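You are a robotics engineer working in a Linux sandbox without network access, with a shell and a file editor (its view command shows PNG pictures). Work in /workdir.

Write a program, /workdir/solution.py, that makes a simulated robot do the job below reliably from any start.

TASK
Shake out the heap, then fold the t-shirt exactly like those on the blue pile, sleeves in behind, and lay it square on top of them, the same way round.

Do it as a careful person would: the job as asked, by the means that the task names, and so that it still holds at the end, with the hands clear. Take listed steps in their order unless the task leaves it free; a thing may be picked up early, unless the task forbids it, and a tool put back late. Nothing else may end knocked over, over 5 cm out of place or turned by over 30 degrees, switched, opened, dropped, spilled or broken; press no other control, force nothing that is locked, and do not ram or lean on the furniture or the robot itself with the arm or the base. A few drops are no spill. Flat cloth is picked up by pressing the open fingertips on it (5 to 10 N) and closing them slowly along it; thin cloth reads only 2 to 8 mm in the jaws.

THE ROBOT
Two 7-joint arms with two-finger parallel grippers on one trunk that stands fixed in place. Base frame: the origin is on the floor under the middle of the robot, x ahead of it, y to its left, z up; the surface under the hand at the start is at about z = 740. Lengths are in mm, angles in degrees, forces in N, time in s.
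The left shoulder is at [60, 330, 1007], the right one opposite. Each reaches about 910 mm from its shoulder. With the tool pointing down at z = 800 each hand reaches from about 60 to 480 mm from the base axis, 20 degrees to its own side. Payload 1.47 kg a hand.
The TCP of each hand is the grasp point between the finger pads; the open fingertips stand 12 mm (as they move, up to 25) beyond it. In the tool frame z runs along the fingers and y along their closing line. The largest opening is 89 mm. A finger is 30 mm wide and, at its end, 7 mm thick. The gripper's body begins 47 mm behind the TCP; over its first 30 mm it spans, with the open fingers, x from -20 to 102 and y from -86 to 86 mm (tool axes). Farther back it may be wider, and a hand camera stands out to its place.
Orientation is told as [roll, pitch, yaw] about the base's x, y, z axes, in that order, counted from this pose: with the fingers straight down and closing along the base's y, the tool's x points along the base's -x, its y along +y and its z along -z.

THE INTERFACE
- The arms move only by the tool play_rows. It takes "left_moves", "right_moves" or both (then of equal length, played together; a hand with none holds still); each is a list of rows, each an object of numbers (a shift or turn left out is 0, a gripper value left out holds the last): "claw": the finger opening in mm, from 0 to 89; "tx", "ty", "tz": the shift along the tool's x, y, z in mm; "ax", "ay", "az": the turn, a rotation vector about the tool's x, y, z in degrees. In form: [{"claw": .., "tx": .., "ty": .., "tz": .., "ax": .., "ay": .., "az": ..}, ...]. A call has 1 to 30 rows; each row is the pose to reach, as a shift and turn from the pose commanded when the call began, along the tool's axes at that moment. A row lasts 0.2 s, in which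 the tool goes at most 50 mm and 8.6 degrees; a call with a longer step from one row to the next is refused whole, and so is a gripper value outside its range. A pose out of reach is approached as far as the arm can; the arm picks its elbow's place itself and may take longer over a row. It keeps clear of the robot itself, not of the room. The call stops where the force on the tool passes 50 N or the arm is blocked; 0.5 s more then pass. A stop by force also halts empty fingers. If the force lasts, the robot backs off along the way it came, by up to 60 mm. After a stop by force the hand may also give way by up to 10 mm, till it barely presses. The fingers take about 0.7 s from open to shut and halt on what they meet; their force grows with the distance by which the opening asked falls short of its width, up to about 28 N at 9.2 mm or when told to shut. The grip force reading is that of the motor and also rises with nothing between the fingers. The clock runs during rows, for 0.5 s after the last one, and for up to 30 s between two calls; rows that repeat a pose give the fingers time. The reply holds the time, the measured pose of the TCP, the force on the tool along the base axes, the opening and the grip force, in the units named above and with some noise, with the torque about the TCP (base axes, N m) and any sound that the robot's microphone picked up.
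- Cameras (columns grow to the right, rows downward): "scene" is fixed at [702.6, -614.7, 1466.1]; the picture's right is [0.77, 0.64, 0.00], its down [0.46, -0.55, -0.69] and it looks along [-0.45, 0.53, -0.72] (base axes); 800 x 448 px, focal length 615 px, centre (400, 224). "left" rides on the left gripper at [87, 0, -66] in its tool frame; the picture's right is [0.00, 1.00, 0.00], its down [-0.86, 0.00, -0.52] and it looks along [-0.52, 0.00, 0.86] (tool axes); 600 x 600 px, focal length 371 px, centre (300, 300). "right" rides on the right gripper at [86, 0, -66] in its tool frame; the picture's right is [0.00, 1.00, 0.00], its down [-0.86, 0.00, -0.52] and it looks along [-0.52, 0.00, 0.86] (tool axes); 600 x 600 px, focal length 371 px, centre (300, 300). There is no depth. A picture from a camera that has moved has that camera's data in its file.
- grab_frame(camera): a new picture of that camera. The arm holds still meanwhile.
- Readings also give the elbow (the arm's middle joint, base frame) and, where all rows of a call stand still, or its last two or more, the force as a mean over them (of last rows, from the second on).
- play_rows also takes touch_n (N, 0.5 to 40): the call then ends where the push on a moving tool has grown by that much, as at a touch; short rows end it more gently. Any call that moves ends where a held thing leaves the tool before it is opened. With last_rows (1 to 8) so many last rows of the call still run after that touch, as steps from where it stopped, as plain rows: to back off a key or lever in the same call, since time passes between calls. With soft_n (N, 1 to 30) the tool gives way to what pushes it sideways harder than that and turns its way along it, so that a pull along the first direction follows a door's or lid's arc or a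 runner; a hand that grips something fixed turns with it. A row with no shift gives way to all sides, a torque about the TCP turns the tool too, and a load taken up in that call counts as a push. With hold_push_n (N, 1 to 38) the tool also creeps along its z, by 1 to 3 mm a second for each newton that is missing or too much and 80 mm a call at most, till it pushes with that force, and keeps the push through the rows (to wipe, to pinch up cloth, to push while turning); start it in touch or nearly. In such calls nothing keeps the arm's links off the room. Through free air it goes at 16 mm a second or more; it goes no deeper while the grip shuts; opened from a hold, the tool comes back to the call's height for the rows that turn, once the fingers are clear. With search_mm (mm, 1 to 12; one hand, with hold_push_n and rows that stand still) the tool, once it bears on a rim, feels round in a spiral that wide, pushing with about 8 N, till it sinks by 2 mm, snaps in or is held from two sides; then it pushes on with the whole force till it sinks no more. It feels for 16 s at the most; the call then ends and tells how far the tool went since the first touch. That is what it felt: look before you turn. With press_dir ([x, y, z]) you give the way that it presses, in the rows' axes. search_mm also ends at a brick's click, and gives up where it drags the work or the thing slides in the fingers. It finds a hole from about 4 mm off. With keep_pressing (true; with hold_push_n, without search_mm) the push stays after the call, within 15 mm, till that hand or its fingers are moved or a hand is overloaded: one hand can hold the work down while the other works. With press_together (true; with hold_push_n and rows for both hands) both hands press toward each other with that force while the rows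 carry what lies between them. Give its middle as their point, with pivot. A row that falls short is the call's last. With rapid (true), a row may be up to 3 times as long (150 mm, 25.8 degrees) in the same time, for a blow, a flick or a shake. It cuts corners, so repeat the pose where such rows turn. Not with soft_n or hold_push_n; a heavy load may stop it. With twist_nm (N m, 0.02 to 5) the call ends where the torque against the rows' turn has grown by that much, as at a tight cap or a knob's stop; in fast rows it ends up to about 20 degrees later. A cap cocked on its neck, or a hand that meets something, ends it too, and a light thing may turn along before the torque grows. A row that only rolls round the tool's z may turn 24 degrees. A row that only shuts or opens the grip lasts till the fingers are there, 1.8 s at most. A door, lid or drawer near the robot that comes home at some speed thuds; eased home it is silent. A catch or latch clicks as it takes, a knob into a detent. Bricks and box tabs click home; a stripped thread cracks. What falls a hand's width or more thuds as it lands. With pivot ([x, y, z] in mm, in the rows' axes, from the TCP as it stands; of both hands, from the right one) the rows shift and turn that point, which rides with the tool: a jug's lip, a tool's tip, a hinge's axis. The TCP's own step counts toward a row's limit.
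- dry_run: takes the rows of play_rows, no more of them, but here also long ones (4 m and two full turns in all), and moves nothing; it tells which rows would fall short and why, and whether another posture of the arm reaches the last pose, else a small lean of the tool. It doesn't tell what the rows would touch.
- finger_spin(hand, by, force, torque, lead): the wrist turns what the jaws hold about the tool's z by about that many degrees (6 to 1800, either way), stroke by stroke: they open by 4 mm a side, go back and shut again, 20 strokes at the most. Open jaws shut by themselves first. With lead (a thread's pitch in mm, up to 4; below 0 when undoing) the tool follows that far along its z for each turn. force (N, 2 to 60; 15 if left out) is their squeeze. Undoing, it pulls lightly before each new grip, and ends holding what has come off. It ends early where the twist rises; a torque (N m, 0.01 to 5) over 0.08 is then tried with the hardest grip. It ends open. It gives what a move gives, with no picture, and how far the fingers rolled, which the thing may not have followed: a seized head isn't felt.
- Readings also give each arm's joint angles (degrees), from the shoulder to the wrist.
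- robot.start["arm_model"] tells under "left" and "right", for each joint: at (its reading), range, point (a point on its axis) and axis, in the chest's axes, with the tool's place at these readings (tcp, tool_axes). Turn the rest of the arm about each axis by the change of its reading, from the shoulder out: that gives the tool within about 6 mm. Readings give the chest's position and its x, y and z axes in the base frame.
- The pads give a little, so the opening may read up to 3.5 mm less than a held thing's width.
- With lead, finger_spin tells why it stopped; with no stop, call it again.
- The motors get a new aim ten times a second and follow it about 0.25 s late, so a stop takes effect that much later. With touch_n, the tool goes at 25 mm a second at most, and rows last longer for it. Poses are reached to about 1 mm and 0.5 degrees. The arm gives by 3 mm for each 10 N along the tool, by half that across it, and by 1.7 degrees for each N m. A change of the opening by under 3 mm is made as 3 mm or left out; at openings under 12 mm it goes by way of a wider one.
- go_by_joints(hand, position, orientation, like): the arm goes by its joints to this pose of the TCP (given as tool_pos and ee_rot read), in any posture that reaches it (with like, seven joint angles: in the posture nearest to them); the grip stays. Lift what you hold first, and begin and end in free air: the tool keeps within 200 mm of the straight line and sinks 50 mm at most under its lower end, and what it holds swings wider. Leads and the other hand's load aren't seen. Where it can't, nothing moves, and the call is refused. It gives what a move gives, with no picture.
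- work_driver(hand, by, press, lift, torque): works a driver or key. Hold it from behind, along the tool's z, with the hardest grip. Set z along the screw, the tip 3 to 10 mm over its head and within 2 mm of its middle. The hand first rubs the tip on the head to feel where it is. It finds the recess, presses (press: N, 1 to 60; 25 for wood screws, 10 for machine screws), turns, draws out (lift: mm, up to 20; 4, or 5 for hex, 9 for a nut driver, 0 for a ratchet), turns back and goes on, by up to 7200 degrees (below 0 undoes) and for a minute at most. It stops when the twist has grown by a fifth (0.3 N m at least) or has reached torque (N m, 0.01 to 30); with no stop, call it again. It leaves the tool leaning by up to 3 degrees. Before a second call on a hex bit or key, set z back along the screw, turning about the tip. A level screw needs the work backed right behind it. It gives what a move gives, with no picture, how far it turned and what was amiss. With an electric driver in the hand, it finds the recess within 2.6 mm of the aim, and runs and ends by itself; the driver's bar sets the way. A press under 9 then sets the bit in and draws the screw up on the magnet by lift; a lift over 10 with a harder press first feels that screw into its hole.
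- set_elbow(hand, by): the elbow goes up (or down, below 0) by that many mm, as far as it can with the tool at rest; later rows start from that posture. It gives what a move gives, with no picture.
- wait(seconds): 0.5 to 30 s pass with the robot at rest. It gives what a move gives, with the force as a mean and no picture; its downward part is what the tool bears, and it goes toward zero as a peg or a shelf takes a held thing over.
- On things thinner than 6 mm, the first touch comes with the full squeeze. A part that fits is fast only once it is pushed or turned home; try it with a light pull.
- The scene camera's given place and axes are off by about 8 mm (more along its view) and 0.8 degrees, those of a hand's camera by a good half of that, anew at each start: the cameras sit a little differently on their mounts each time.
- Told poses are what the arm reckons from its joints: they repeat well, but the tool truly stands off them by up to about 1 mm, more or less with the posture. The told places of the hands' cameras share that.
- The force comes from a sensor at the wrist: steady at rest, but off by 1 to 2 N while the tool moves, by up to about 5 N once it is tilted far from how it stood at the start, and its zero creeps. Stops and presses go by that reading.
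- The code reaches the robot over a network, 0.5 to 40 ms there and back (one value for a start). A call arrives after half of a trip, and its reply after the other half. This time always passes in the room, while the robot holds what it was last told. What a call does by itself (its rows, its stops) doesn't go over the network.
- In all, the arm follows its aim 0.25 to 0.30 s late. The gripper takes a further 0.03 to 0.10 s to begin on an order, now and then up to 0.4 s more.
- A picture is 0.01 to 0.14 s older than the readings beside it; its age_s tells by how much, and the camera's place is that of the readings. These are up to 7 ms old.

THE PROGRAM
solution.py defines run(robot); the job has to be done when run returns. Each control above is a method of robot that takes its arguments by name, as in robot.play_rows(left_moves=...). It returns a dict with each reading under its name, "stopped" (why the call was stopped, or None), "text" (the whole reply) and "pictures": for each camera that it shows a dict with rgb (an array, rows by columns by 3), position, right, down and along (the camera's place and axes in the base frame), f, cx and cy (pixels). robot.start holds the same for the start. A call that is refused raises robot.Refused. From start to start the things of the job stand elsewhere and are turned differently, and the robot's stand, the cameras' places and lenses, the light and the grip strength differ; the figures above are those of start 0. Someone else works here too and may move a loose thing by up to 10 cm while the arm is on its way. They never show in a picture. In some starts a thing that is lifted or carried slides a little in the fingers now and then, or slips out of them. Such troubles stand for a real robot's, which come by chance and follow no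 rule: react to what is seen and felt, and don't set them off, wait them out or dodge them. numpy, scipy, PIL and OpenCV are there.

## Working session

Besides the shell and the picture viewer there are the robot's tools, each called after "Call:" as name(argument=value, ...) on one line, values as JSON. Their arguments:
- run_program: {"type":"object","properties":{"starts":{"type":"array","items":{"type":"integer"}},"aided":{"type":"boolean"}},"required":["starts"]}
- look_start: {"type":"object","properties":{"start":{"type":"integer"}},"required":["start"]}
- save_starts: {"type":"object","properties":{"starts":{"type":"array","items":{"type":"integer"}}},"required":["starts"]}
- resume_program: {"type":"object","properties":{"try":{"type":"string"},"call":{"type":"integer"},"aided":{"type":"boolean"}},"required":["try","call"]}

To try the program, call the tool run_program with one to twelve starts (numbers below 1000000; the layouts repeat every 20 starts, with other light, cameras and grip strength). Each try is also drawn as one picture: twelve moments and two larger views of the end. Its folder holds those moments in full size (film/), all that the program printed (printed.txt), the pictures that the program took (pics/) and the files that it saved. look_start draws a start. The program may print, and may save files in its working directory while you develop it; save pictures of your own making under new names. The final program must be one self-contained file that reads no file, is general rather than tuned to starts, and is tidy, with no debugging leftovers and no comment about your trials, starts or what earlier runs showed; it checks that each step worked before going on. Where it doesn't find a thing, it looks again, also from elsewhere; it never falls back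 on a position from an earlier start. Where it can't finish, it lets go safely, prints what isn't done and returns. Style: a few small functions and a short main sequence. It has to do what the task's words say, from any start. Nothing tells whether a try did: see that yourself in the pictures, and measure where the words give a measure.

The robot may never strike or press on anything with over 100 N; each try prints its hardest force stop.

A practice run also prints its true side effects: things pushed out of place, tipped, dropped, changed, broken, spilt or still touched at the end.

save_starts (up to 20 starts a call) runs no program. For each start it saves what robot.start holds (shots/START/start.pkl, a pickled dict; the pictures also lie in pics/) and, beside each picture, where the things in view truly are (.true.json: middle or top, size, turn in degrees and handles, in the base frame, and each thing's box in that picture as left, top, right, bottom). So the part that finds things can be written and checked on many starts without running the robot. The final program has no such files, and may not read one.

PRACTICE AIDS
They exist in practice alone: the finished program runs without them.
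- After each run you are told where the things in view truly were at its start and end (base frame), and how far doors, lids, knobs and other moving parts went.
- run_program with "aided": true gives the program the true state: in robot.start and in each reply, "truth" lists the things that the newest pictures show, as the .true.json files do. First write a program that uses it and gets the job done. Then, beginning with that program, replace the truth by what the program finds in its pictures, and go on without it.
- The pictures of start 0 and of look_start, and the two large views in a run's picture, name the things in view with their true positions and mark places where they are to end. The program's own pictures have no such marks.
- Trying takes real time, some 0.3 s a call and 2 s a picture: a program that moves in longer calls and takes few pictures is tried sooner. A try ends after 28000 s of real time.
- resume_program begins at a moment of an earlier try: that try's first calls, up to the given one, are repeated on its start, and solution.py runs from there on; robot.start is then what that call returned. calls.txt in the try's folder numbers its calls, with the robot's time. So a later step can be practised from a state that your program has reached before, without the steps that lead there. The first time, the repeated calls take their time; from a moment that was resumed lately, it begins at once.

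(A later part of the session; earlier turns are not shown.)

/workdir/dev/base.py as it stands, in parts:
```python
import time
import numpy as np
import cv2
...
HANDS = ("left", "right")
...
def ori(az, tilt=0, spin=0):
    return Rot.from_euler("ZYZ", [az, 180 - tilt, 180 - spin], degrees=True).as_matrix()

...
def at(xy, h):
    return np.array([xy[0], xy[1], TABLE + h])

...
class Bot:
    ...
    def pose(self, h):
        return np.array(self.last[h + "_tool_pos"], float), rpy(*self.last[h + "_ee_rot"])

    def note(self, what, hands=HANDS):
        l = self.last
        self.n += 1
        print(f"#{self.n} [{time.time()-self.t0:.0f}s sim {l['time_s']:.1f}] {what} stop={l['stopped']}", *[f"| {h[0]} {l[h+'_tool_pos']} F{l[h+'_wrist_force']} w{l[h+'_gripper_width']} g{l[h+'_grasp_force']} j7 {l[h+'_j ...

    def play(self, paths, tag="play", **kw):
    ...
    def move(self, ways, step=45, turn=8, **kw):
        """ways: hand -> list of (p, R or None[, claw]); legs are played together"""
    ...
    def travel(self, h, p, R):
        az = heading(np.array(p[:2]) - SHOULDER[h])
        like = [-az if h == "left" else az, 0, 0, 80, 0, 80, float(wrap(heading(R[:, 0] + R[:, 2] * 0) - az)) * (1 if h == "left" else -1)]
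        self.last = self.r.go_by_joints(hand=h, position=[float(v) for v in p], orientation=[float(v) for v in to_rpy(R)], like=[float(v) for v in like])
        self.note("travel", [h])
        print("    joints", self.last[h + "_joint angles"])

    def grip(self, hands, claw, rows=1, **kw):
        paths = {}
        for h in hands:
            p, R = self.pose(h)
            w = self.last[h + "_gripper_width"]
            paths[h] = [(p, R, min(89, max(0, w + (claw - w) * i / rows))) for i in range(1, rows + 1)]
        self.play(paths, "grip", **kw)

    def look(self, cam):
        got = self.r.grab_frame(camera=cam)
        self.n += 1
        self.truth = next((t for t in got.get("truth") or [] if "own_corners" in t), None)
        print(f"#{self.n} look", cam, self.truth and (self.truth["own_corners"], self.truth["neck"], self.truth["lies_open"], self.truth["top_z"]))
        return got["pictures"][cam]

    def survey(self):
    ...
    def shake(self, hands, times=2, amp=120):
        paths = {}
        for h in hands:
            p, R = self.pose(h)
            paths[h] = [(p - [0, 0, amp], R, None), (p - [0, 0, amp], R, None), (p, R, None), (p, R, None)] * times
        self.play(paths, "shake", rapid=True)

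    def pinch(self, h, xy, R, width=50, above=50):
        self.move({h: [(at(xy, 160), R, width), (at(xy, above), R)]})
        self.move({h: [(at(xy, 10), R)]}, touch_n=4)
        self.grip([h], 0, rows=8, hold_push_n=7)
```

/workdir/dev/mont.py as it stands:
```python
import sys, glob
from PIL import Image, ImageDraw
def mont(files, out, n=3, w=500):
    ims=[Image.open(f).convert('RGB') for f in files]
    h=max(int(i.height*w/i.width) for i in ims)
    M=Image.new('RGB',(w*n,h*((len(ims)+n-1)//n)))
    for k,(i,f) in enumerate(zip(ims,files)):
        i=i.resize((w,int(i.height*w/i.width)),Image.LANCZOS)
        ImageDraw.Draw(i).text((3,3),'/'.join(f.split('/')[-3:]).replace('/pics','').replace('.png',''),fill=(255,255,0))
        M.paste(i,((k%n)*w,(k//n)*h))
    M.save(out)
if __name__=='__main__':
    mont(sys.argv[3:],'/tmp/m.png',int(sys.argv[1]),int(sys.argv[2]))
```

Call:
run_program(starts=[0,2,3,4], aided=true)

```text
start 0: the program ran to its end; ended at 71 s after 25 calls; force stops 0; side effects: none; picture: runs/005_start0/film.png
truly, at the start (base frame, mm): blue painting t-shirt middle [512.0, -259.0, 772.0], its own corners (two of the hem, then the upper outer ends) [[591.0, -254.0, 741.0], [519.0, -263.0, 741.0], [463.0, -161.0, 741.0], [567.0, -336.0, 741.0]], the middle of its top edge [428.0, -237.0, 745.0], 21% lying open; folded painting t-shirt middle [370.0, 54.0, 771.0], turned -113.0 degrees; folded painting t-shirt middle [379.0, 58.0, 750.0], turned -116.0 degrees; washing basket middle [769.0, 73.0, 782.0], turned 86.0 degrees
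truly, at the end (base frame, mm): blue painting t-shirt middle [456.0, -568.0, 751.0], its own corners (two of the hem, then the upper outer ends) [[384.0, -328.0, 753.0], [376.0, -459.0, 765.0], [407.0, -746.0, 757.0], [465.0, -452.0, 753.0]], the middle of its top edge [568.0, -655.0, 742.0], 46% lying open
58.8, 836.9] F[0.2, 0.0, 0.4] w45.1 g0.2 j7 12.1
#6 [80s sim 26.7] grip stop=None | r [513.8, -259.1, 836.6] F[0.0, 0.1, 0.1] w5.7 g4.7 j7 12.1
#7 [95s sim 30.1] move stop=None | r [451.0, -278.3, 1400.0] F[0.1, -0.2, -0.5] w5.7 g4.6 j7 2.5
#8 [110s sim 33.5] shake stop=None | r [450.0, -278.0, 1399.8] F[0.2, -0.2, -0.3] w5.7 g4.3 j7 2.1
#9 look scene ([[520.0, -235.0, 1228.0], [501.0, -260.0, 1213.0], [430.0, -309.0, 1093.0], [539.0, -252.0, 1145.0]], [495.0, -274.0, 1144.0], 0.12, 1404.0)
#10 [130s sim 38.4] move stop=None | r [450.7, -760.2, 790.6] F[0.2, 0.3, 0.5] w5.7 g4.6 j7 -55.5
#11 [136s sim 39.8] grip stop=None | r [450.4, -760.1, 790.4] F[0.0, 0.1, 0.3] w88.8 g0.0 j7 -55.4
#12 [142s sim 41.3] move stop=None | r [450.0, -760.3, 939.9] F[0.0, 0.1, 0.4] w88.8 g0.0 j7 -52.6
#13 [143s sim 44.3] move stop=None | r [399.3, -430.1, 1330.4] F[0.3, 0.2, -0.1] w88.8 g0.1 j7 -18.6
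#14 look right ([[477.0, -597.0, 784.0], [439.0, -605.0, 781.0], [356.0, -548.0, 741.0], [561.0, -553.0, 747.0]], [452.0, -548.0, 758.0], 0.27, 809.0)
tip [ 388. -526.] [ 390.34743756 -545.86176067]
#15 [147s sim 47.6] move stop=None | r [391.9, -545.5, 790.2] F[0.0, 0.2, 0.3] w50.0 g0.1 j7 -34.6
#16 [156s sim 49.6] move stop=stopped in row 1 (right hand): the force on the tool changed by as much as was asked; the commanded pose now lies on the row's line, as far along as the tool got | r [392.5, -546.5, 766.0] F[0.1, 0.3, 1.9] w50.0 g0.1 j7 -35.9
#17 [178s sim 53.6] grip stop=None | r [393.2, -548.0, 766.9] F[-0.5, -1.4, 8.0] w4.3 g27.9 j7 -35.8
#18 [200s sim 57.4] move stop=None | r [451.6, -279.7, 1396.8] F[0.1, 0.0, -0.5] w4.1 g27.6 j7 -0.3
#19 [217s sim 60.7] shake stop=None | r [451.2, -279.3, 1398.0] F[0.1, 0.0, -0.5] w4.1 g28.2 j7 -0.6
#20 look scene ([[478.0, -270.0, 930.0], [448.0, -234.0, 1072.0], [440.0, -269.0, 1363.0], [520.0, -324.0, 999.0]], [547.0, -253.0, 1244.0], 0.1, 1410.0)
#21 [239s sim 65.4] move stop=None | r [449.1, -761.6, 789.3] F[0.0, 0.6, 0.0] w4.1 g28.1 j7 -54.1
#22 [246s sim 66.8] grip stop=None | r [449.4, -761.3, 789.6] F[0.0, 0.1, 0.3] w88.8 g0.1 j7 -54.1
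#23 [248s sim 68.3] move stop=None | r [450.2, -760.0, 940.5] F[0.0, 0.0, 0.4] w88.8 g0.0 j7 -51.6
#24 [250s sim 71.4] move stop=None | r [399.5, -429.5, 1330.6] F[0.0, -0.3, 0.3] w88.8 g0.2 j7 -19.9
#25 look right ([[384.0, -328.0, 753.0], [376.0, -459.0, 765.0], [407.0, -746.0, 757.0], [465.0, -452.0, 753.0]], [568.0, -655.0, 742.0], 0.46, 779.0)
tip [ 378. -326.] [ 380.22629958 -345.87570351]

start 2: the program ran to its end; ended at 73 s after 25 calls; force stops 0; side effects: none; picture: runs/005_start2/film.png
truly, at the start (base frame, mm): blue painting t-shirt middle [515.0, -263.0, 775.0], its own corners (two of the hem, then the upper outer ends) [[508.0, -307.0, 741.0], [488.0, -257.0, 742.0], [505.0, -147.0, 741.0], [573.0, -303.0, 741.0]], the middle of its top edge [516.0, -233.0, 796.0], 18% lying open; folded painting t-shirt middle [400.0, 73.0, 771.0], turned -82.0 degrees; folded painting t-shirt middle [411.0, 83.0, 750.0], turned -85.0 degrees
truly, at the end (base frame, mm): blue painting t-shirt middle [430.0, -566.0, 760.0], its own corners (two of the hem, then the upper outer ends) [[416.0, -592.0, 742.0], [457.0, -795.0, 764.0], [366.0, -493.0, 755.0], [430.0, -429.0, 763.0]], the middle of its top edge [433.0, -518.0, 742.0], 32% lying open
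 F[0.2, 0.1, 0.3] w45.3 g0.1 j7 11.9
#6 [71s sim 22.3] grip stop=None | r [516.2, -262.6, 842.6] F[0.2, -0.1, 0.1] w3.9 g22.9 j7 11.9
#7 [85s sim 25.7] move stop=None | r [448.5, -281.2, 1400.2] F[0.0, -0.7, -0.8] w3.9 g22.4 j7 1.4
#8 [99s sim 29.0] shake stop=None | r [448.4, -281.3, 1400.5] F[0.1, -0.3, -0.7] w3.9 g23.0 j7 1.3
#9 look scene ([[529.0, -317.0, 1075.0], [509.0, -276.0, 1057.0], [433.0, -268.0, 1172.0], [559.0, -282.0, 1223.0]], [470.0, -257.0, 1340.0], 0.12, 1411.0)
#10 [119s sim 33.7] move stop=None | r [448.9, -761.1, 790.7] F[0.2, 0.3, 0.4] w3.9 g22.8 j7 -55.7
#11 [124s sim 35.0] grip stop=None | r [447.4, -760.4, 790.2] F[0.0, 0.0, 0.0] w88.8 g0.1 j7 -55.6
#12 [126s sim 36.4] move stop=None | r [449.7, -759.1, 939.8] F[-0.1, 0.0, -0.4] w88.8 g0.1 j7 -52.5
#13 [128s sim 39.4] move stop=None | r [401.5, -428.8, 1328.8] F[0.3, -0.3, -0.4] w88.8 g0.1 j7 -17.7
#14 look right ([[523.0, -498.0, 744.0], [518.0, -456.0, 759.0], [352.0, -605.0, 741.0], [553.0, -602.0, 744.0]], [419.0, -711.0, 752.0], 0.38, 788.0)
tip [ 496. -458.] [ 497.69707788 -477.92786809]
#15 [132s sim 42.7] move stop=None | r [500.6, -476.4, 791.6] F[0.3, 0.2, 0.1] w49.9 g0.2 j7 -19.4
#16 [140s sim 44.6] move stop=stopped in row 1 (right hand): the force on the tool changed by as much as was asked; the commanded pose now lies on the row's line, as far along as the tool got | r [498.9, -477.6, 769.6] F[0.0, 0.5, 2.0] w49.9 g0.1 j7 -19.3
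#17 [183s sim 53.0] grip stop=None | r [499.4, -479.0, 770.5] F[-0.1, -1.1, 7.2] w6.9 g6.7 j7 -19.1
#18 [204s sim 56.9] move stop=None | r [450.5, -281.3, 1398.1] F[-0.4, -0.5, -0.7] w6.4 g4.6 j7 1.1
#19 [221s sim 60.3] shake stop=None | r [451.4, -281.8, 1397.3] F[-0.2, -0.5, -0.7] w6.4 g5.7 j7 1.0
#20 look scene ([[396.0, -303.0, 1143.0], [467.0, -279.0, 1407.0], [435.0, -242.0, 1079.0], [559.0, -239.0, 1021.0]], [450.0, -308.0, 1068.0], 0.13, 1417.0)
#21 [244s sim 65.8] move stop=None | r [450.1, -760.9, 792.7] F[0.1, -0.1, 0.1] w6.4 g4.8 j7 -55.2
#22 [251s sim 68.0] grip stop=None | r [450.0, -760.8, 791.3] F[0.0, 0.0, 0.0] w88.8 g0.1 j7 -55.2
#23 [252s sim 69.5] move stop=None | r [449.9, -759.3, 940.7] F[-0.1, -0.2, 0.0] w88.8 g0.1 j7 -52.4
#24 [253s sim 72.5] move stop=None | r [401.6, -429.8, 1328.9] F[0.3, -0.3, -0.6] w88.8 g0.0 j7 -18.5
#25 look right ([[416.0, -592.0, 742.0], [457.0, -795.0, 764.0], [366.0, -493.0, 755.0], [430.0, -429.0, 763.0]], [433.0, -518.0, 742.0], 0.32, 799.0)
tip [ 462. -402.] [ 460.9253434  -421.97110696]

start 3: the program ran to its end; ended at 75 s after 25 calls; force stops 0; side effects: none; picture: runs/005_start3/film.png
truly, at the start (base frame, mm): blue painting t-shirt middle [518.0, -291.0, 772.0], its own corners (two of the hem, then the upper outer ends) [[439.0, -295.0, 741.0], [511.0, -286.0, 741.0], [568.0, -389.0, 741.0], [463.0, -214.0, 741.0]], the middle of its top edge [602.0, -313.0, 745.0], 20% lying open; folded painting t-shirt middle [371.0, -23.0, 771.0], turned -75.0 degrees; folded painting t-shirt middle [381.0, -10.0, 750.0], turned -78.0 degrees
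truly, at the end (base frame, mm): blue painting t-shirt middle [440.0, -514.0, 753.0], its own corners (two of the hem, then the upper outer ends) [[501.0, -319.0, 742.0], [420.0, -448.0, 767.0], [462.0, -771.0, 749.0], [377.0, -339.0, 747.0]], the middle of its top edge [504.0, -532.0, 746.0], 37% lying open
0.1, 836.3] F[0.4, 0.4, 0.3] w45.2 g0.0 j7 7.6
#6 [87s sim 26.3] grip stop=None | r [520.5, -290.3, 836.1] F[0.5, 0.1, 0.1] w5.6 g6.4 j7 7.6
#7 [101s sim 29.8] move stop=None | r [451.4, -280.5, 1401.0] F[0.0, -0.1, -0.5] w5.2 g6.7 j7 1.7
#8 [115s sim 33.2] shake stop=None | r [451.1, -280.2, 1401.1] F[0.4, 0.1, -0.9] w5.2 g6.4 j7 1.5
#9 look scene ([[454.0, -317.0, 1201.0], [503.0, -325.0, 1233.0], [510.0, -216.0, 1132.0], [419.0, -311.0, 1109.0]], [503.0, -278.0, 1139.0], 0.12, 1415.0)
#10 [139s sim 38.5] move stop=None | r [450.3, -758.7, 789.8] F[0.1, 0.5, 0.0] w5.6 g5.8 j7 -55.5
#11 [147s sim 40.6] grip stop=None | r [448.9, -758.5, 788.5] F[0.3, -0.1, 0.0] w88.8 g0.0 j7 -55.5
#12 [152s sim 42.1] move stop=None | r [451.0, -761.1, 941.0] F[0.1, 0.0, 0.0] w88.8 g0.0 j7 -52.6
#13 [153s sim 45.0] move stop=None | r [401.5, -429.6, 1328.8] F[0.5, 0.0, -0.3] w88.8 g0.1 j7 -18.0
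#14 look right ([[380.0, -630.0, 749.0], [475.0, -644.0, 742.0], [472.0, -496.0, 741.0], [377.0, -608.0, 741.0]], [450.0, -575.0, 742.0], 0.26, 799.0)
tip [ 460. -486.] [ 466.66064702 -504.85830802]
#15 [158s sim 48.3] move stop=None | r [466.7, -504.2, 790.3] F[0.4, -0.1, 0.5] w50.0 g0.1 j7 -25.0
#16 [168s sim 50.2] move stop=stopped in row 1 (right hand): the force on the tool changed by as much as was asked; the commanded pose now lies on the row's line, as far along as the tool got | r [468.5, -505.2, 768.2] F[0.5, 0.1, 2.4] w50.0 g0.6 j7 -24.4
#17 [217s sim 57.9] grip stop=None | r [469.0, -506.5, 769.3] F[0.5, -1.1, 6.9] w5.6 g3.4 j7 -24.4
#18 [235s sim 61.6] move stop=None | r [453.5, -281.1, 1397.3] F[0.8, -0.2, -1.0] w3.6 g27.6 j7 0.7
#19 [247s sim 65.0] shake stop=None | r [452.3, -281.4, 1397.0] F[0.1, 0.1, -0.5] w3.6 g28.2 j7 0.4
#20 look scene ([[518.0, -289.0, 885.0], [457.0, -264.0, 1046.0], [475.0, -280.0, 1383.0], [432.0, -274.0, 907.0]], [535.0, -248.0, 1139.0], 0.09, 1389.0)
#21 [266s sim 69.7] move stop=None | r [450.0, -761.6, 790.9] F[0.3, 0.6, -0.1] w3.6 g27.4 j7 -55.0
#22 [270s sim 71.1] grip stop=None | r [449.9, -761.7, 791.2] F[0.4, 0.4, 0.0] w88.8 g0.1 j7 -55.0
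#23 [271s sim 72.5] move stop=None | r [449.9, -759.7, 940.5] F[0.3, 0.3, -0.1] w88.8 g0.0 j7 -52.1
#24 [272s sim 75.5] move stop=None | r [401.8, -431.1, 1329.9] F[0.7, -0.2, -0.4] w88.8 g0.1 j7 -18.6
#25 look right ([[501.0, -319.0, 742.0], [420.0, -448.0, 767.0], [462.0, -771.0, 749.0], [377.0, -339.0, 747.0]], [504.0, -532.0, 746.0], 0.37, 782.0)
tip [ 478. -308.] [ 475.1102233  -327.79012862]

start 4: the program ran to its end; ended at 73 s after 25 calls; force stops 0; side effects: none; picture: runs/005_start4/film.png
truly, at the start (base frame, mm): blue painting t-shirt middle [515.0, -137.0, 775.0], its own corners (two of the hem, then the upper outer ends) [[522.0, -93.0, 741.0], [542.0, -143.0, 742.0], [525.0, -252.0, 741.0], [457.0, -97.0, 741.0]], the middle of its top edge [514.0, -167.0, 796.0], 18% lying open; folded painting t-shirt middle [431.0, 165.0, 771.0], turned -104.0 degrees; folded painting t-shirt middle [441.0, 164.0, 750.0], turned -107.0 degrees
truly, at the end (base frame, mm): blue painting t-shirt middle [480.0, -554.0, 753.0], its own corners (two of the hem, then the upper outer ends) [[381.0, -776.0, 757.0], [425.0, -621.0, 746.0], [545.0, -359.0, 747.0], [398.0, -450.0, 744.0]], the middle of its top edge [413.0, -425.0, 751.0], 41% lying open
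 0.2, 0.4] w44.9 g0.0 j7 30.4
#6 [68s sim 22.8] grip stop=None | r [516.3, -137.9, 841.2] F[-0.2, -0.2, 0.4] w4.0 g27.5 j7 30.3
#7 [85s sim 26.1] move stop=None | r [451.5, -280.2, 1399.8] F[0.0, -0.1, -0.6] w4.0 g28.1 j7 2.3
#8 [97s sim 29.4] shake stop=None | r [450.0, -279.8, 1400.7] F[-0.4, 0.2, -0.4] w4.0 g27.7 j7 2.0
#9 look scene ([[395.0, -255.0, 1034.0], [518.0, -293.0, 1052.0], [527.0, -260.0, 1218.0], [407.0, -302.0, 1171.0]], [511.0, -285.0, 1363.0], 0.12, 1417.0)
#10 [117s sim 34.1] move stop=None | r [448.8, -759.8, 789.7] F[-0.6, 0.3, 0.2] w4.0 g28.1 j7 -55.9
#11 [123s sim 35.5] grip stop=None | r [448.6, -760.3, 789.7] F[-0.3, 0.2, 0.2] w88.8 g0.1 j7 -56.0
#12 [127s sim 36.8] move stop=None | r [449.6, -759.9, 939.8] F[0.1, -0.1, -0.4] w88.8 g0.1 j7 -53.0
#13 [129s sim 39.8] move stop=None | r [400.5, -430.6, 1330.0] F[-0.2, 0.0, 0.5] w88.8 g0.0 j7 -17.9
#14 look right ([[340.0, -456.0, 742.0], [483.0, -442.0, 746.0], [518.0, -576.0, 744.0], [363.0, -596.0, 741.0]], [477.0, -753.0, 750.0], 0.39, 787.0)
tip [ 388. -436.] [ 387.18885982 -455.98354452]
#15 [134s sim 43.2] move stop=None | r [387.0, -452.4, 789.7] F[-0.2, 0.0, 0.6] w50.1 g0.1 j7 -21.7
#16 [141s sim 45.1] move stop=stopped in row 1 (right hand): the force on the tool changed by as much as was asked; the commanded pose now lies on the row's line, as far along as the tool got | r [388.7, -454.6, 766.1] F[-0.2, 0.5, 2.5] w50.1 g0.1 j7 -21.3
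#17 [188s sim 53.9] grip stop=None | r [389.3, -456.0, 767.9] F[-0.3, -0.6, 7.4] w7.5 g4.9 j7 -20.4
#18 [209s sim 57.6] move stop=None | r [448.2, -283.4, 1398.5] F[-0.1, -0.2, -0.4] w3.2 g27.4 j7 0.6
#19 [224s sim 61.0] shake stop=None | r [447.5, -283.1, 1398.2] F[-0.2, 0.3, -0.2] w3.2 g27.5 j7 0.3
#20 look scene ([[412.0, -281.0, 1346.0], [448.0, -247.0, 1241.0], [547.0, -260.0, 988.0], [458.0, -238.0, 1043.0]], [413.0, -274.0, 1006.0], 0.11, 1413.0)
#21 [247s sim 66.4] move stop=None | r [451.2, -759.3, 791.1] F[-0.2, 0.3, 0.3] w3.2 g27.4 j7 -55.0
#22 [255s sim 68.5] grip stop=None | r [450.5, -759.7, 790.2] F[-0.4, 0.0, 0.8] w88.8 g0.0 j7 -54.7
#23 [260s sim 69.9] move stop=None | r [449.7, -760.1, 939.7] F[-0.3, -0.1, 0.2] w88.8 g0.1 j7 -52.3
#24 [261s sim 72.8] move stop=None | r [399.5, -430.0, 1330.2] F[-0.3, -0.2, -0.1] w88.8 g0.1 j7 -19.3
#25 look right ([[381.0, -776.0, 757.0], [425.0, -621.0, 746.0], [545.0, -359.0, 747.0], [398.0, -450.0, 744.0]], [413.0, -425.0, 751.0], 0.41, 789.0)
tip [ 534. -362.] [ 542.25422562 -380.21723798]
```

```bash
cd /workdir; ls runs; cat runs/005*/printed.txt
```

```text
002_start1
003_start0
004_start0
005_start0
005_start2
005_start3
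005_start4
#1 [2s sim 3.2] travel stop=None | l [300.1, 250.2, 1200.1] F[-0.2, 0.1, 0.0] w88.8 g0.1 j7 -18.6
    joints [8.8, -52.7, 1.5, 124.3, 7.9, 89.5, -18.6]
#2 [4s sim 7.0] travel stop=None | r [400.0, -430.1, 1329.9] F[0.1, -0.1, 0.2] w88.8 g0.0 j7 -18.3
    joints [-18.3, -21.1, -2.0, 81.3, 6.1, 100.8, -18.3]
#3 [5s sim 7.8] move stop=None | r [400.0, -430.1, 1329.9] F[0.1, 0.0, 0.2] w88.8 g0.0 j7 -18.2
#4 look right ([[591.0, -254.0, 741.0], [519.0, -263.0, 741.0], [463.0, -161.0, 741.0], [567.0, -336.0, 741.0]], [428.0, -237.0, 745.0], 0.21, 851.0)
#5 [9s sim 11.1] move stop=None | r [514.2, -258.8, 836.9] F[0.2, 0.0, 0.4] w45.1 g0.2 j7 12.1
#6 [80s sim 26.7] grip stop=None | r [513.8, -259.1, 836.6] F[0.0, 0.1, 0.1] w5.7 g4.7 j7 12.1
#7 [95s sim 30.1] move stop=None | r [451.0, -278.3, 1400.0] F[0.1, -0.2, -0.5] w5.7 g4.6 j7 2.5
#8 [110s sim 33.5] shake stop=None | r [450.0, -278.0, 1399.8] F[0.2, -0.2, -0.3] w5.7 g4.3 j7 2.1
#9 look scene ([[520.0, -235.0, 1228.0], [501.0, -260.0, 1213.0], [430.0, -309.0, 1093.0], [539.0, -252.0, 1145.0]], [495.0, -274.0, 1144.0], 0.12, 1404.0)
#10 [130s sim 38.4] move stop=None | r [450.7, -760.2, 790.6] F[0.2, 0.3, 0.5] w5.7 g4.6 j7 -55.5
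#11 [136s sim 39.8] grip stop=None | r [450.4, -760.1, 790.4] F[0.0, 0.1, 0.3] w88.8 g0.0 j7 -55.4
#12 [142s sim 41.3] move stop=None | r [450.0, -760.3, 939.9] F[0.0, 0.1, 0.4] w88.8 g0.0 j7 -52.6
#13 [143s sim 44.3] move stop=None | r [399.3, -430.1, 1330.4] F[0.3, 0.2, -0.1] w88.8 g0.1 j7 -18.6
#14 look right ([[477.0, -597.0, 784.0], [439.0, -605.0, 781.0], [356.0, -548.0, 741.0], [561.0, -553.0, 747.0]], [452.0, -548.0, 758.0], 0.27, 809.0)
tip [ 388. -526.] [ 390.34743756 -545.86176067]
#15 [147s sim 47.6] move stop=None | r [391.9, -545.5, 790.2] F[0.0, 0.2, 0.3] w50.0 g0.1 j7 -34.6
#16 [156s sim 49.6] move stop=stopped in row 1 (right hand): the force on the tool changed by as much as was asked; the commanded pose now lies on the row's line, as far along as the tool got | r [392.5, -546.5, 766.0] F[0.1, 0.3, 1.9] w50.0 g0.1 j7 -35.9
#17 [178s sim 53.6] grip stop=None | r [393.2, -548.0, 766.9] F[-0.5, -1.4, 8.0] w4.3 g27.9 j7 -35.8
#18 [200s sim 57.4] move stop=None | r [451.6, -279.7, 1396.8] F[0.1, 0.0, -0.5] w4.1 g27.6 j7 -0.3
#19 [217s sim 60.7] shake stop=None | r [451.2, -279.3, 1398.0] F[0.1, 0.0, -0.5] w4.1 g28.2 j7 -0.6
#20 look scene ([[478.0, -270.0, 930.0], [448.0, -234.0, 1072.0], [440.0, -269.0, 1363.0], [520.0, -324.0, 999.0]], [547.0, -253.0, 1244.0], 0.1, 1410.0)
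#21 [239s sim 65.4] move stop=None | r [449.1, -761.6, 789.3] F[0.0, 0.6, 0.0] w4.1 g28.1 j7 -54.1
#22 [246s sim 66.8] grip stop=None | r [449.4, -761.3, 789.6] F[0.0, 0.1, 0.3] w88.8 g0.1 j7 -54.1
#23 [248s sim 68.3] move stop=None | r [450.2, -760.0, 940.5] F[0.0, 0.0, 0.4] w88.8 g0.0 j7 -51.6
#24 [250s sim 71.4] move stop=None | r [399.5, -429.5, 1330.6] F[0.0, -0.3, 0.3] w88.8 g0.2 j7 -19.9
#25 look right ([[384.0, -328.0, 753.0], [376.0, -459.0, 765.0], [407.0, -746.0, 757.0], [465.0, -452.0, 753.0]], [568.0, -655.0, 742.0], 0.46, 779.0)
tip [ 378. -326.] [ 380.22629958 -345.87570351]
#1 [2s sim 3.0] travel stop=None | l [299.7, 250.5, 1200.4] F[0.5, -0.4, 0.3] w88.8 g0.2 j7 -19.0
    joints [8.6, -53.1, 1.6, 124.6, 8.0, 89.3, -19.0]
#2 [5s sim 6.9] travel stop=None | r [400.5, -430.0, 1329.7] F[0.1, -0.3, -0.3] w88.8 g0.1 j7 -18.4
    joints [-19.1, -20.8, -1.6, 81.0, 6.5, 101.1, -18.4]
#3 [5s sim 7.7] move stop=None | r [400.2, -429.9, 1329.9] F[0.1, -0.4, -0.2] w88.8 g0.0 j7 -18.3
#4 look right ([[508.0, -307.0, 741.0], [488.0, -257.0, 742.0], [505.0, -147.0, 741.0], [573.0, -303.0, 741.0]], [516.0, -233.0, 796.0], 0.18, 857.0)
#5 [10s sim 11.0] move stop=None | r [516.2, -262.7, 842.7] F[0.2, 0.1, 0.3] w45.3 g0.1 j7 11.9
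#6 [71s sim 22.3] grip stop=None | r [516.2, -262.6, 842.6] F[0.2, -0.1, 0.1] w3.9 g22.9 j7 11.9
#7 [85s sim 25.7] move stop=None | r [448.5, -281.2, 1400.2] F[0.0, -0.7, -0.8] w3.9 g22.4 j7 1.4
#8 [99s sim 29.0] shake stop=None | r [448.4, -281.3, 1400.5] F[0.1, -0.3, -0.7] w3.9 g23.0 j7 1.3
#9 look scene ([[529.0, -317.0, 1075.0], [509.0, -276.0, 1057.0], [433.0, -268.0, 1172.0], [559.0, -282.0, 1223.0]], [470.0, -257.0, 1340.0], 0.12, 1411.0)
#10 [119s sim 33.7] move stop=None | r [448.9, -761.1, 790.7] F[0.2, 0.3, 0.4] w3.9 g22.8 j7 -55.7
#11 [124s sim 35.0] grip stop=None | r [447.4, -760.4, 790.2] F[0.0, 0.0, 0.0] w88.8 g0.1 j7 -55.6
#12 [126s sim 36.4] move stop=None | r [449.7, -759.1, 939.8] F[-0.1, 0.0, -0.4] w88.8 g0.1 j7 -52.5
#13 [128s sim 39.4] move stop=None | r [401.5, -428.8, 1328.8] F[0.3, -0.3, -0.4] w88.8 g0.1 j7 -17.7
#14 look right ([[523.0, -498.0, 744.0], [518.0, -456.0, 759.0], [352.0, -605.0, 741.0], [553.0, -602.0, 744.0]], [419.0, -711.0, 752.0], 0.38, 788.0)
tip [ 496. -458.] [ 497.69707788 -477.92786809]
#15 [132s sim 42.7] move stop=None | r [500.6, -476.4, 791.6] F[0.3, 0.2, 0.1] w49.9 g0.2 j7 -19.4
#16 [140s sim 44.6] move stop=stopped in row 1 (right hand): the force on the tool changed by as much as was asked; the commanded pose now lies on the row's line, as far along as the tool got | r [498.9, -477.6, 769.6] F[0.0, 0.5, 2.0] w49.9 g0.1 j7 -19.3
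#17 [183s sim 53.0] grip stop=None | r [499.4, -479.0, 770.5] F[-0.1, -1.1, 7.2] w6.9 g6.7 j7 -19.1
#18 [204s sim 56.9] move stop=None | r [450.5, -281.3, 1398.1] F[-0.4, -0.5, -0.7] w6.4 g4.6 j7 1.1
#19 [221s sim 60.3] shake stop=None | r [451.4, -281.8, 1397.3] F[-0.2, -0.5, -0.7] w6.4 g5.7 j7 1.0
#20 look scene ([[396.0, -303.0, 1143.0], [467.0, -279.0, 1407.0], [435.0, -242.0, 1079.0], [559.0, -239.0, 1021.0]], [450.0, -308.0, 1068.0], 0.13, 1417.0)
#21 [244s sim 65.8] move stop=None | r [450.1, -760.9, 792.7] F[0.1, -0.1, 0.1] w6.4 g4.8 j7 -55.2
#22 [251s sim 68.0] grip stop=None | r [450.0, -760.8, 791.3] F[0.0, 0.0, 0.0] w88.8 g0.1 j7 -55.2
#23 [252s sim 69.5] move stop=None | r [449.9, -759.3, 940.7] F[-0.1, -0.2, 0.0] w88.8 g0.1 j7 -52.4
#24 [253s sim 72.5] move stop=None | r [401.6, -429.8, 1328.9] F[0.3, -0.3, -0.6] w88.8 g0.0 j7 -18.5
#25 look right ([[416.0, -592.0, 742.0], [457.0, -795.0, 764.0], [366.0, -493.0, 755.0], [430.0, -429.0, 763.0]], [433.0, -518.0, 742.0], 0.32, 799.0)
tip [ 462. -402.] [ 460.9253434  -421.97110696]
#1 [3s sim 3.1] travel stop=None | l [299.9, 250.4, 1200.5] F[-0.3, 0.5, 0.4] w88.8 g0.1 j7 -18.8
    joints [9.0, -52.9, 1.4, 124.5, 7.9, 89.4, -18.8]
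#2 [6s sim 6.8] travel stop=None | r [399.5, -429.6, 1330.4] F[0.0, 0.1, 0.0] w88.8 g0.0 j7 -17.3
    joints [-15.6, -20.9, -3.7, 80.8, 5.4, 101.2, -17.3]
#3 [7s sim 7.5] move stop=None | r [399.8, -430.1, 1330.0] F[0.3, 0.3, 0.0] w88.8 g0.0 j7 -17.3
#4 look right ([[439.0, -295.0, 741.0], [511.0, -286.0, 741.0], [568.0, -389.0, 741.0], [463.0, -214.0, 741.0]], [602.0, -313.0, 745.0], 0.2, 851.0)
#5 [11s sim 10.8] move stop=None | r [520.8, -290.1, 836.3] F[0.4, 0.4, 0.3] w45.2 g0.0 j7 7.6
#6 [87s sim 26.3] grip stop=None | r [520.5, -290.3, 836.1] F[0.5, 0.1, 0.1] w5.6 g6.4 j7 7.6
#7 [101s sim 29.8] move stop=None | r [451.4, -280.5, 1401.0] F[0.0, -0.1, -0.5] w5.2 g6.7 j7 1.7
#8 [115s sim 33.2] shake stop=None | r [451.1, -280.2, 1401.1] F[0.4, 0.1, -0.9] w5.2 g6.4 j7 1.5
#9 look scene ([[454.0, -317.0, 1201.0], [503.0, -325.0, 1233.0], [510.0, -216.0, 1132.0], [419.0, -311.0, 1109.0]], [503.0, -278.0, 1139.0], 0.12, 1415.0)
#10 [139s sim 38.5] move stop=None | r [450.3, -758.7, 789.8] F[0.1, 0.5, 0.0] w5.6 g5.8 j7 -55.5
#11 [147s sim 40.6] grip stop=None | r [448.9, -758.5, 788.5] F[0.3, -0.1, 0.0] w88.8 g0.0 j7 -55.5
#12 [152s sim 42.1] move stop=None | r [451.0, -761.1, 941.0] F[0.1, 0.0, 0.0] w88.8 g0.0 j7 -52.6
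#13 [153s sim 45.0] move stop=None | r [401.5, -429.6, 1328.8] F[0.5, 0.0, -0.3] w88.8 g0.1 j7 -18.0
#14 look right ([[380.0, -630.0, 749.0], [475.0, -644.0, 742.0], [472.0, -496.0, 741.0], [377.0, -608.0, 741.0]], [450.0, -575.0, 742.0], 0.26, 799.0)
tip [ 460. -486.] [ 466.66064702 -504.85830802]
#15 [158s sim 48.3] move stop=None | r [466.7, -504.2, 790.3] F[0.4, -0.1, 0.5] w50.0 g0.1 j7 -25.0
#16 [168s sim 50.2] move stop=stopped in row 1 (right hand): the force on the tool changed by as much as was asked; the commanded pose now lies on the row's line, as far along as the tool got | r [468.5, -505.2, 768.2] F[0.5, 0.1, 2.4] w50.0 g0.6 j7 -24.4
#17 [217s sim 57.9] grip stop=None | r [469.0, -506.5, 769.3] F[0.5, -1.1, 6.9] w5.6 g3.4 j7 -24.4
#18 [235s sim 61.6] move stop=None | r [453.5, -281.1, 1397.3] F[0.8, -0.2, -1.0] w3.6 g27.6 j7 0.7
#19 [247s sim 65.0] shake stop=None | r [452.3, -281.4, 1397.0] F[0.1, 0.1, -0.5] w3.6 g28.2 j7 0.4
#20 look scene ([[518.0, -289.0, 885.0], [457.0, -264.0, 1046.0], [475.0, -280.0, 1383.0], [432.0, -274.0, 907.0]], [535.0, -248.0, 1139.0], 0.09, 1389.0)
#21 [266s sim 69.7] move stop=None | r [450.0, -761.6, 790.9] F[0.3, 0.6, -0.1] w3.6 g27.4 j7 -55.0
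#22 [270s sim 71.1] grip stop=None | r [449.9, -761.7, 791.2] F[0.4, 0.4, 0.0] w88.8 g0.1 j7 -55.0
#23 [271s sim 72.5] move stop=None | r [449.9, -759.7, 940.5] F[0.3, 0.3, -0.1] w88.8 g0.0 j7 -52.1
#24 [272s sim 75.5] move stop=None | r [401.8, -431.1, 1329.9] F[0.7, -0.2, -0.4] w88.8 g0.1 j7 -18.6
#25 look right ([[501.0, -319.0, 742.0], [420.0, -448.0, 767.0], [462.0, -771.0, 749.0], [377.0, -339.0, 747.0]], [504.0, -532.0, 746.0], 0.37, 782.0)
tip [ 478. -308.] [ 475.1102233  -327.79012862]
#1 [2s sim 3.2] travel stop=None | l [300.0, 250.3, 1200.0] F[-0.1, 0.0, 0.0] w88.8 g0.0 j7 -18.8
    joints [9.1, -52.9, 1.3, 124.5, 7.9, 89.4, -18.8]
#2 [4s sim 6.7] travel stop=None | r [400.3, -430.1, 1329.9] F[-0.2, -0.1, -0.1] w88.8 g0.1 j7 -17.7
    joints [-17.1, -20.9, -2.8, 80.9, 5.9, 101.1, -17.7]
#3 [5s sim 7.4] move stop=None | r [399.6, -430.2, 1330.0] F[-0.3, 0.0, 0.2] w88.8 g0.0 j7 -17.9
#4 look right ([[522.0, -93.0, 741.0], [542.0, -143.0, 742.0], [525.0, -252.0, 741.0], [457.0, -97.0, 741.0]], [514.0, -167.0, 796.0], 0.18, 857.0)
#5 [10s sim 11.2] move stop=None | r [516.3, -137.9, 840.7] F[-0.2, 0.2, 0.4] w44.9 g0.0 j7 30.4
#6 [68s sim 22.8] grip stop=None | r [516.3, -137.9, 841.2] F[-0.2, -0.2, 0.4] w4.0 g27.5 j7 30.3
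#7 [85s sim 26.1] move stop=None | r [451.5, -280.2, 1399.8] F[0.0, -0.1, -0.6] w4.0 g28.1 j7 2.3
#8 [97s sim 29.4] shake stop=None | r [450.0, -279.8, 1400.7] F[-0.4, 0.2, -0.4] w4.0 g27.7 j7 2.0
#9 look scene ([[395.0, -255.0, 1034.0], [518.0, -293.0, 1052.0], [527.0, -260.0, 1218.0], [407.0, -302.0, 1171.0]], [511.0, -285.0, 1363.0], 0.12, 1417.0)
#10 [117s sim 34.1] move stop=None | r [448.8, -759.8, 789.7] F[-0.6, 0.3, 0.2] w4.0 g28.1 j7 -55.9
#11 [123s sim 35.5] grip stop=None | r [448.6, -760.3, 789.7] F[-0.3, 0.2, 0.2] w88.8 g0.1 j7 -56.0
#12 [127s sim 36.8] move stop=None | r [449.6, -759.9, 939.8] F[0.1, -0.1, -0.4] w88.8 g0.1 j7 -53.0
#13 [129s sim 39.8] move stop=None | r [400.5, -430.6, 1330.0] F[-0.2, 0.0, 0.5] w88.8 g0.0 j7 -17.9
#14 look right ([[340.0, -456.0, 742.0], [483.0, -442.0, 746.0], [518.0, -576.0, 744.0], [363.0, -596.0, 741.0]], [477.0, -753.0, 750.0], 0.39, 787.0)
tip [ 388. -436.] [ 387.18885982 -455.98354452]
#15 [134s sim 43.2] move stop=None | r [387.0, -452.4, 789.7] F[-0.2, 0.0, 0.6] w50.1 g0.1 j7 -21.7
#16 [141s sim 45.1] move stop=stopped in row 1 (right hand): the force on the tool changed by as much as was asked; the commanded pose now lies on the row's line, as far along as the tool got | r [388.7, -454.6, 766.1] F[-0.2, 0.5, 2.5] w50.1 g0.1 j7 -21.3
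#17 [188s sim 53.9] grip stop=None | r [389.3, -456.0, 767.9] F[-0.3, -0.6, 7.4] w7.5 g4.9 j7 -20.4
#18 [209s sim 57.6] move stop=None | r [448.2, -283.4, 1398.5] F[-0.1, -0.2, -0.4] w3.2 g27.4 j7 0.6
#19 [224s sim 61.0] shake stop=None | r [447.5, -283.1, 1398.2] F[-0.2, 0.3, -0.2] w3.2 g27.5 j7 0.3
#20 look scene ([[412.0, -281.0, 1346.0], [448.0, -247.0, 1241.0], [547.0, -260.0, 988.0], [458.0, -238.0, 1043.0]], [413.0, -274.0, 1006.0], 0.11, 1413.0)
#21 [247s sim 66.4] move stop=None | r [451.2, -759.3, 791.1] F[-0.2, 0.3, 0.3] w3.2 g27.4 j7 -55.0
#22 [255s sim 68.5] grip stop=None | r [450.5, -759.7, 790.2] F[-0.4, 0.0, 0.8] w88.8 g0.0 j7 -54.7
#23 [260s sim 69.9] move stop=None | r [449.7, -760.1, 939.7] F[-0.3, -0.1, 0.2] w88.8 g0.1 j7 -52.3
#24 [261s sim 72.8] move stop=None | r [399.5, -430.0, 1330.2] F[-0.3, -0.2, -0.1] w88.8 g0.1 j7 -19.3
#25 look right ([[381.0, -776.0, 757.0], [425.0, -621.0, 746.0], [545.0, -359.0, 747.0], [398.0, -450.0, 744.0]], [413.0, -425.0, 751.0], 0.41, 789.0)
tip [ 534. -362.] [ 542.25422562 -380.21723798]
```

```bash
cd /workdir; cat > dev/plans.py <<'EOF'
import sys
from PIL import Image, ImageDraw
n=int(sys.argv[1]); sc=float(sys.argv[2]); fs=sys.argv[3:]
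box=(50,30,480,350)
w,h=int((box[2]-box[0])*sc),int((box[3]-box[1])*sc)
M=Image.new('RGB',(w*n,h*((len(fs)+n-1)//n)))
for k,f in enumerate(fs):
    i=Image.open(f).convert('RGB'); s=i.width/700
    i=i.crop([int(v*s) for v in box]).resize((w,h),Image.LANCZOS)
    ImageDraw.Draw(i).text((3,3),f.replace('runs/','').replace('.png',''),fill=(255,255,0))
    M.paste(i,((k%n)*w,(k//n)*h))
M.save('/tmp/m.png')
EOF
python3 dev/plans.py 4 1.0 runs/005*/plan_014.png runs/005*/plan_025.png; cp /tmp/m.png /tmp/a.png; ls runs/005_start0/pics; python3 dev/mont.py 4 400 $(for s in 0 2 3 4; do ls runs/005_start$s/pics/*scene.png | tail -2; done)
```

```text
000_left.json
000_left.png
000_right.json
000_right.png
000_scene.json
000_scene.png
005_right.json
005_right.png
012_scene.json
012_scene.png
018_right.json
018_right.png
027_scene.json
027_scene.png
033_right.json
033_right.png
```

View /tmp/a.png

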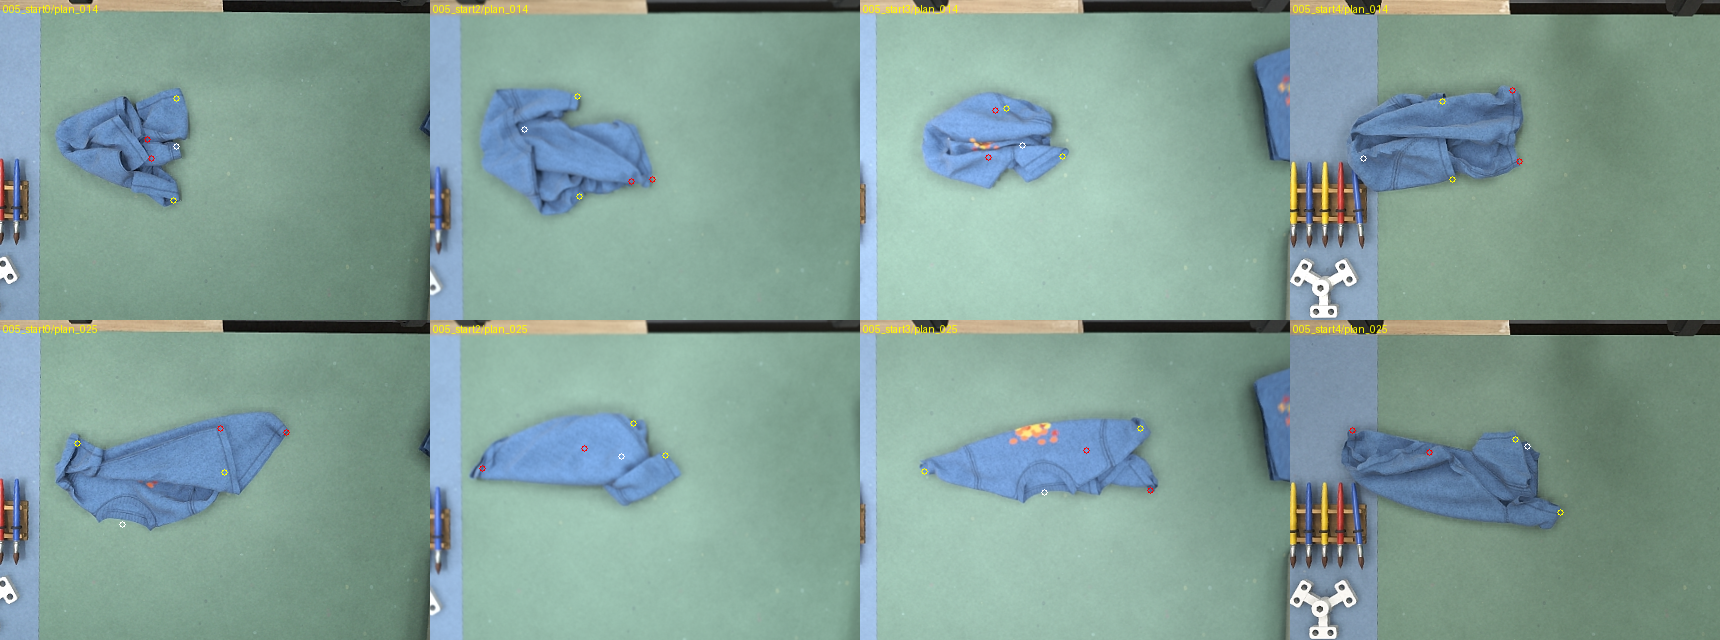

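View /tmp/m.png

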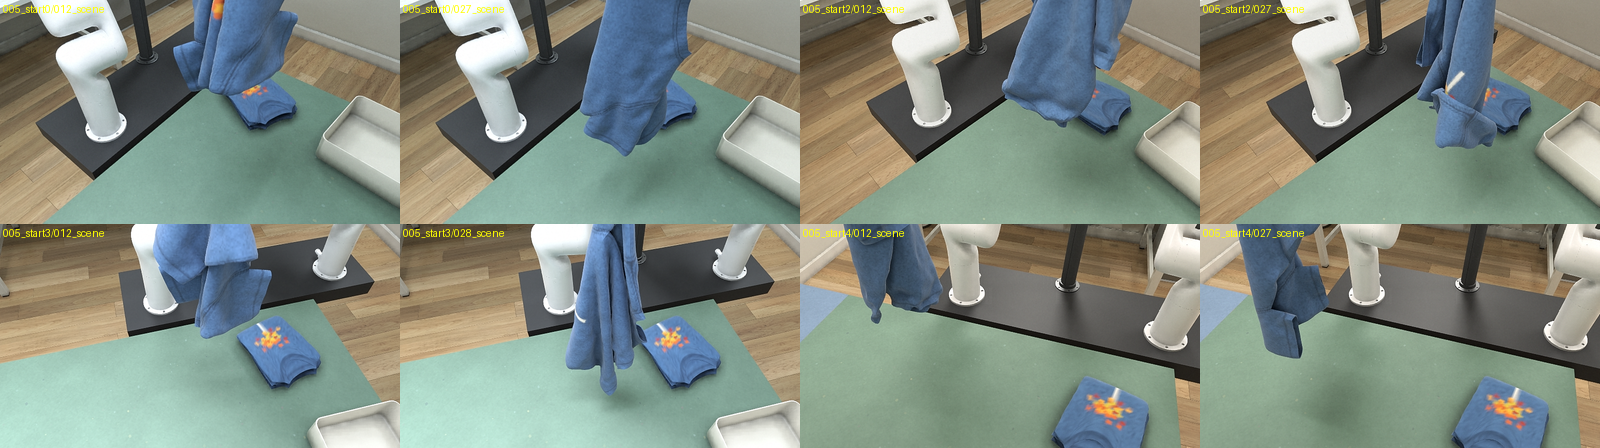

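```bash
cd /workdir && python3 - <<'EOF'
s=open('dev/base.py').read()
s=s.replace('import time\n','import time, builtins\n_log = open("log.txt", "w", buffering=1)\ndef log(*a):\n    builtins.print(*a, file=_log)\n',1)
s=s.replace('print(f"#{self.n} [','log(f"#{self.n} [').replace("stop={l['stopped']}","stop={str(l['stopped'])[:70]}").replace('print("    joints"','log("    joints"').replace('print(f"#{self.n} look"','log(f"#{self.n} look"')
s=s[:s.index('    def pinch(')]+'''
    def pinch(self, goals, width=50, rows=(40, 30, 20, 0, 0)):
        """goals: hand -> (xy, R)"""
        self.move({h: [(at(xy, 140), R, width), (at(xy, 42), R)] for h, (xy, R) in goals.items()})
        for h, (xy, R) in goals.items():
            self.move({h: [(at(xy, 5), R)]}, touch_n=4)
            p, R = self.pose(h)
            self.play({h: [(p, R, w) for w in rows]}, "pinch", hold_push_n=7)
'''
open('dev/base.py','w').write(s)
EOF
cat dev/base.py > solution.py; cat >> solution.py <<'EOF'

def run(robot):
    b = Bot(robot)
    b.pinch({"left": ((385, -358), ori(-75, 20)), "right": ((462, -755), ori(-90, 0))})
    RL, RR = ori(-75, 45), ori(-90, 20)
    b.move({"left": [([400, -340, 900], None), ([450, -220, 1280], RL)], "right": [([450, -720, 900], None), ([450, -620, 1280], RR)]})
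    b.look("scene")
    for y in (-640, -660, -680, -700):
        b.move({"right": [([450, y, 1280], None)] * 3})
        log(b.last["left_wrist_force"], b.last["right_wrist_force"])
        b.look("scene")
        if abs(b.last["right_wrist_force"][1]) > 2.5:
            break
    b.shake(HANDS, 2)
    b.look("scene")
    RL2 = ori(-60, 55)
    b.move({"left": [([660, -200, 1190], RL2), ([260, -220, 790], ori(-75, 20))], "right": [([660, y + 20, 1190], RR), ([260, y, 790], ori(-90, 0))]})
    b.grip(HANDS, 60)
    b.move({"left": [([260, -200, 950], None), ([300, 200, 1200], ori(-30, 20))], "right": [([260, y, 950], None), ([400, -430, 1330], ori(0, 20))]})
    b.survey()
EOF
```

```text
(no output)
```

Call:
resume_program(try="005_start3", call=25, aided=true)

```text
start 3: the program ran to its end; ended at 114 s after 18 calls; force stops 0; side effects: none; picture: runs/006_start3/film.png
truly, at the start (base frame, mm): blue painting t-shirt middle [518.0, -291.0, 772.0], its own corners (two of the hem, then the upper outer ends) [[439.0, -295.0, 741.0], [511.0, -286.0, 741.0], [568.0, -389.0, 741.0], [463.0, -214.0, 741.0]], the middle of its top edge [602.0, -313.0, 745.0], 20% lying open; folded painting t-shirt middle [371.0, -23.0, 771.0], turned -75.0 degrees; folded painting t-shirt middle [381.0, -10.0, 750.0], turned -78.0 degrees
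truly, at the end (base frame, mm): blue painting t-shirt middle [605.0, -339.0, 758.0], its own corners (two of the hem, then the upper outer ends) [[652.0, -201.0, 742.0], [606.0, -488.0, 742.0], [568.0, -568.0, 751.0], [607.0, -102.0, 751.0]], the middle of its top edge [657.0, -340.0, 748.0], 27% lying open
```

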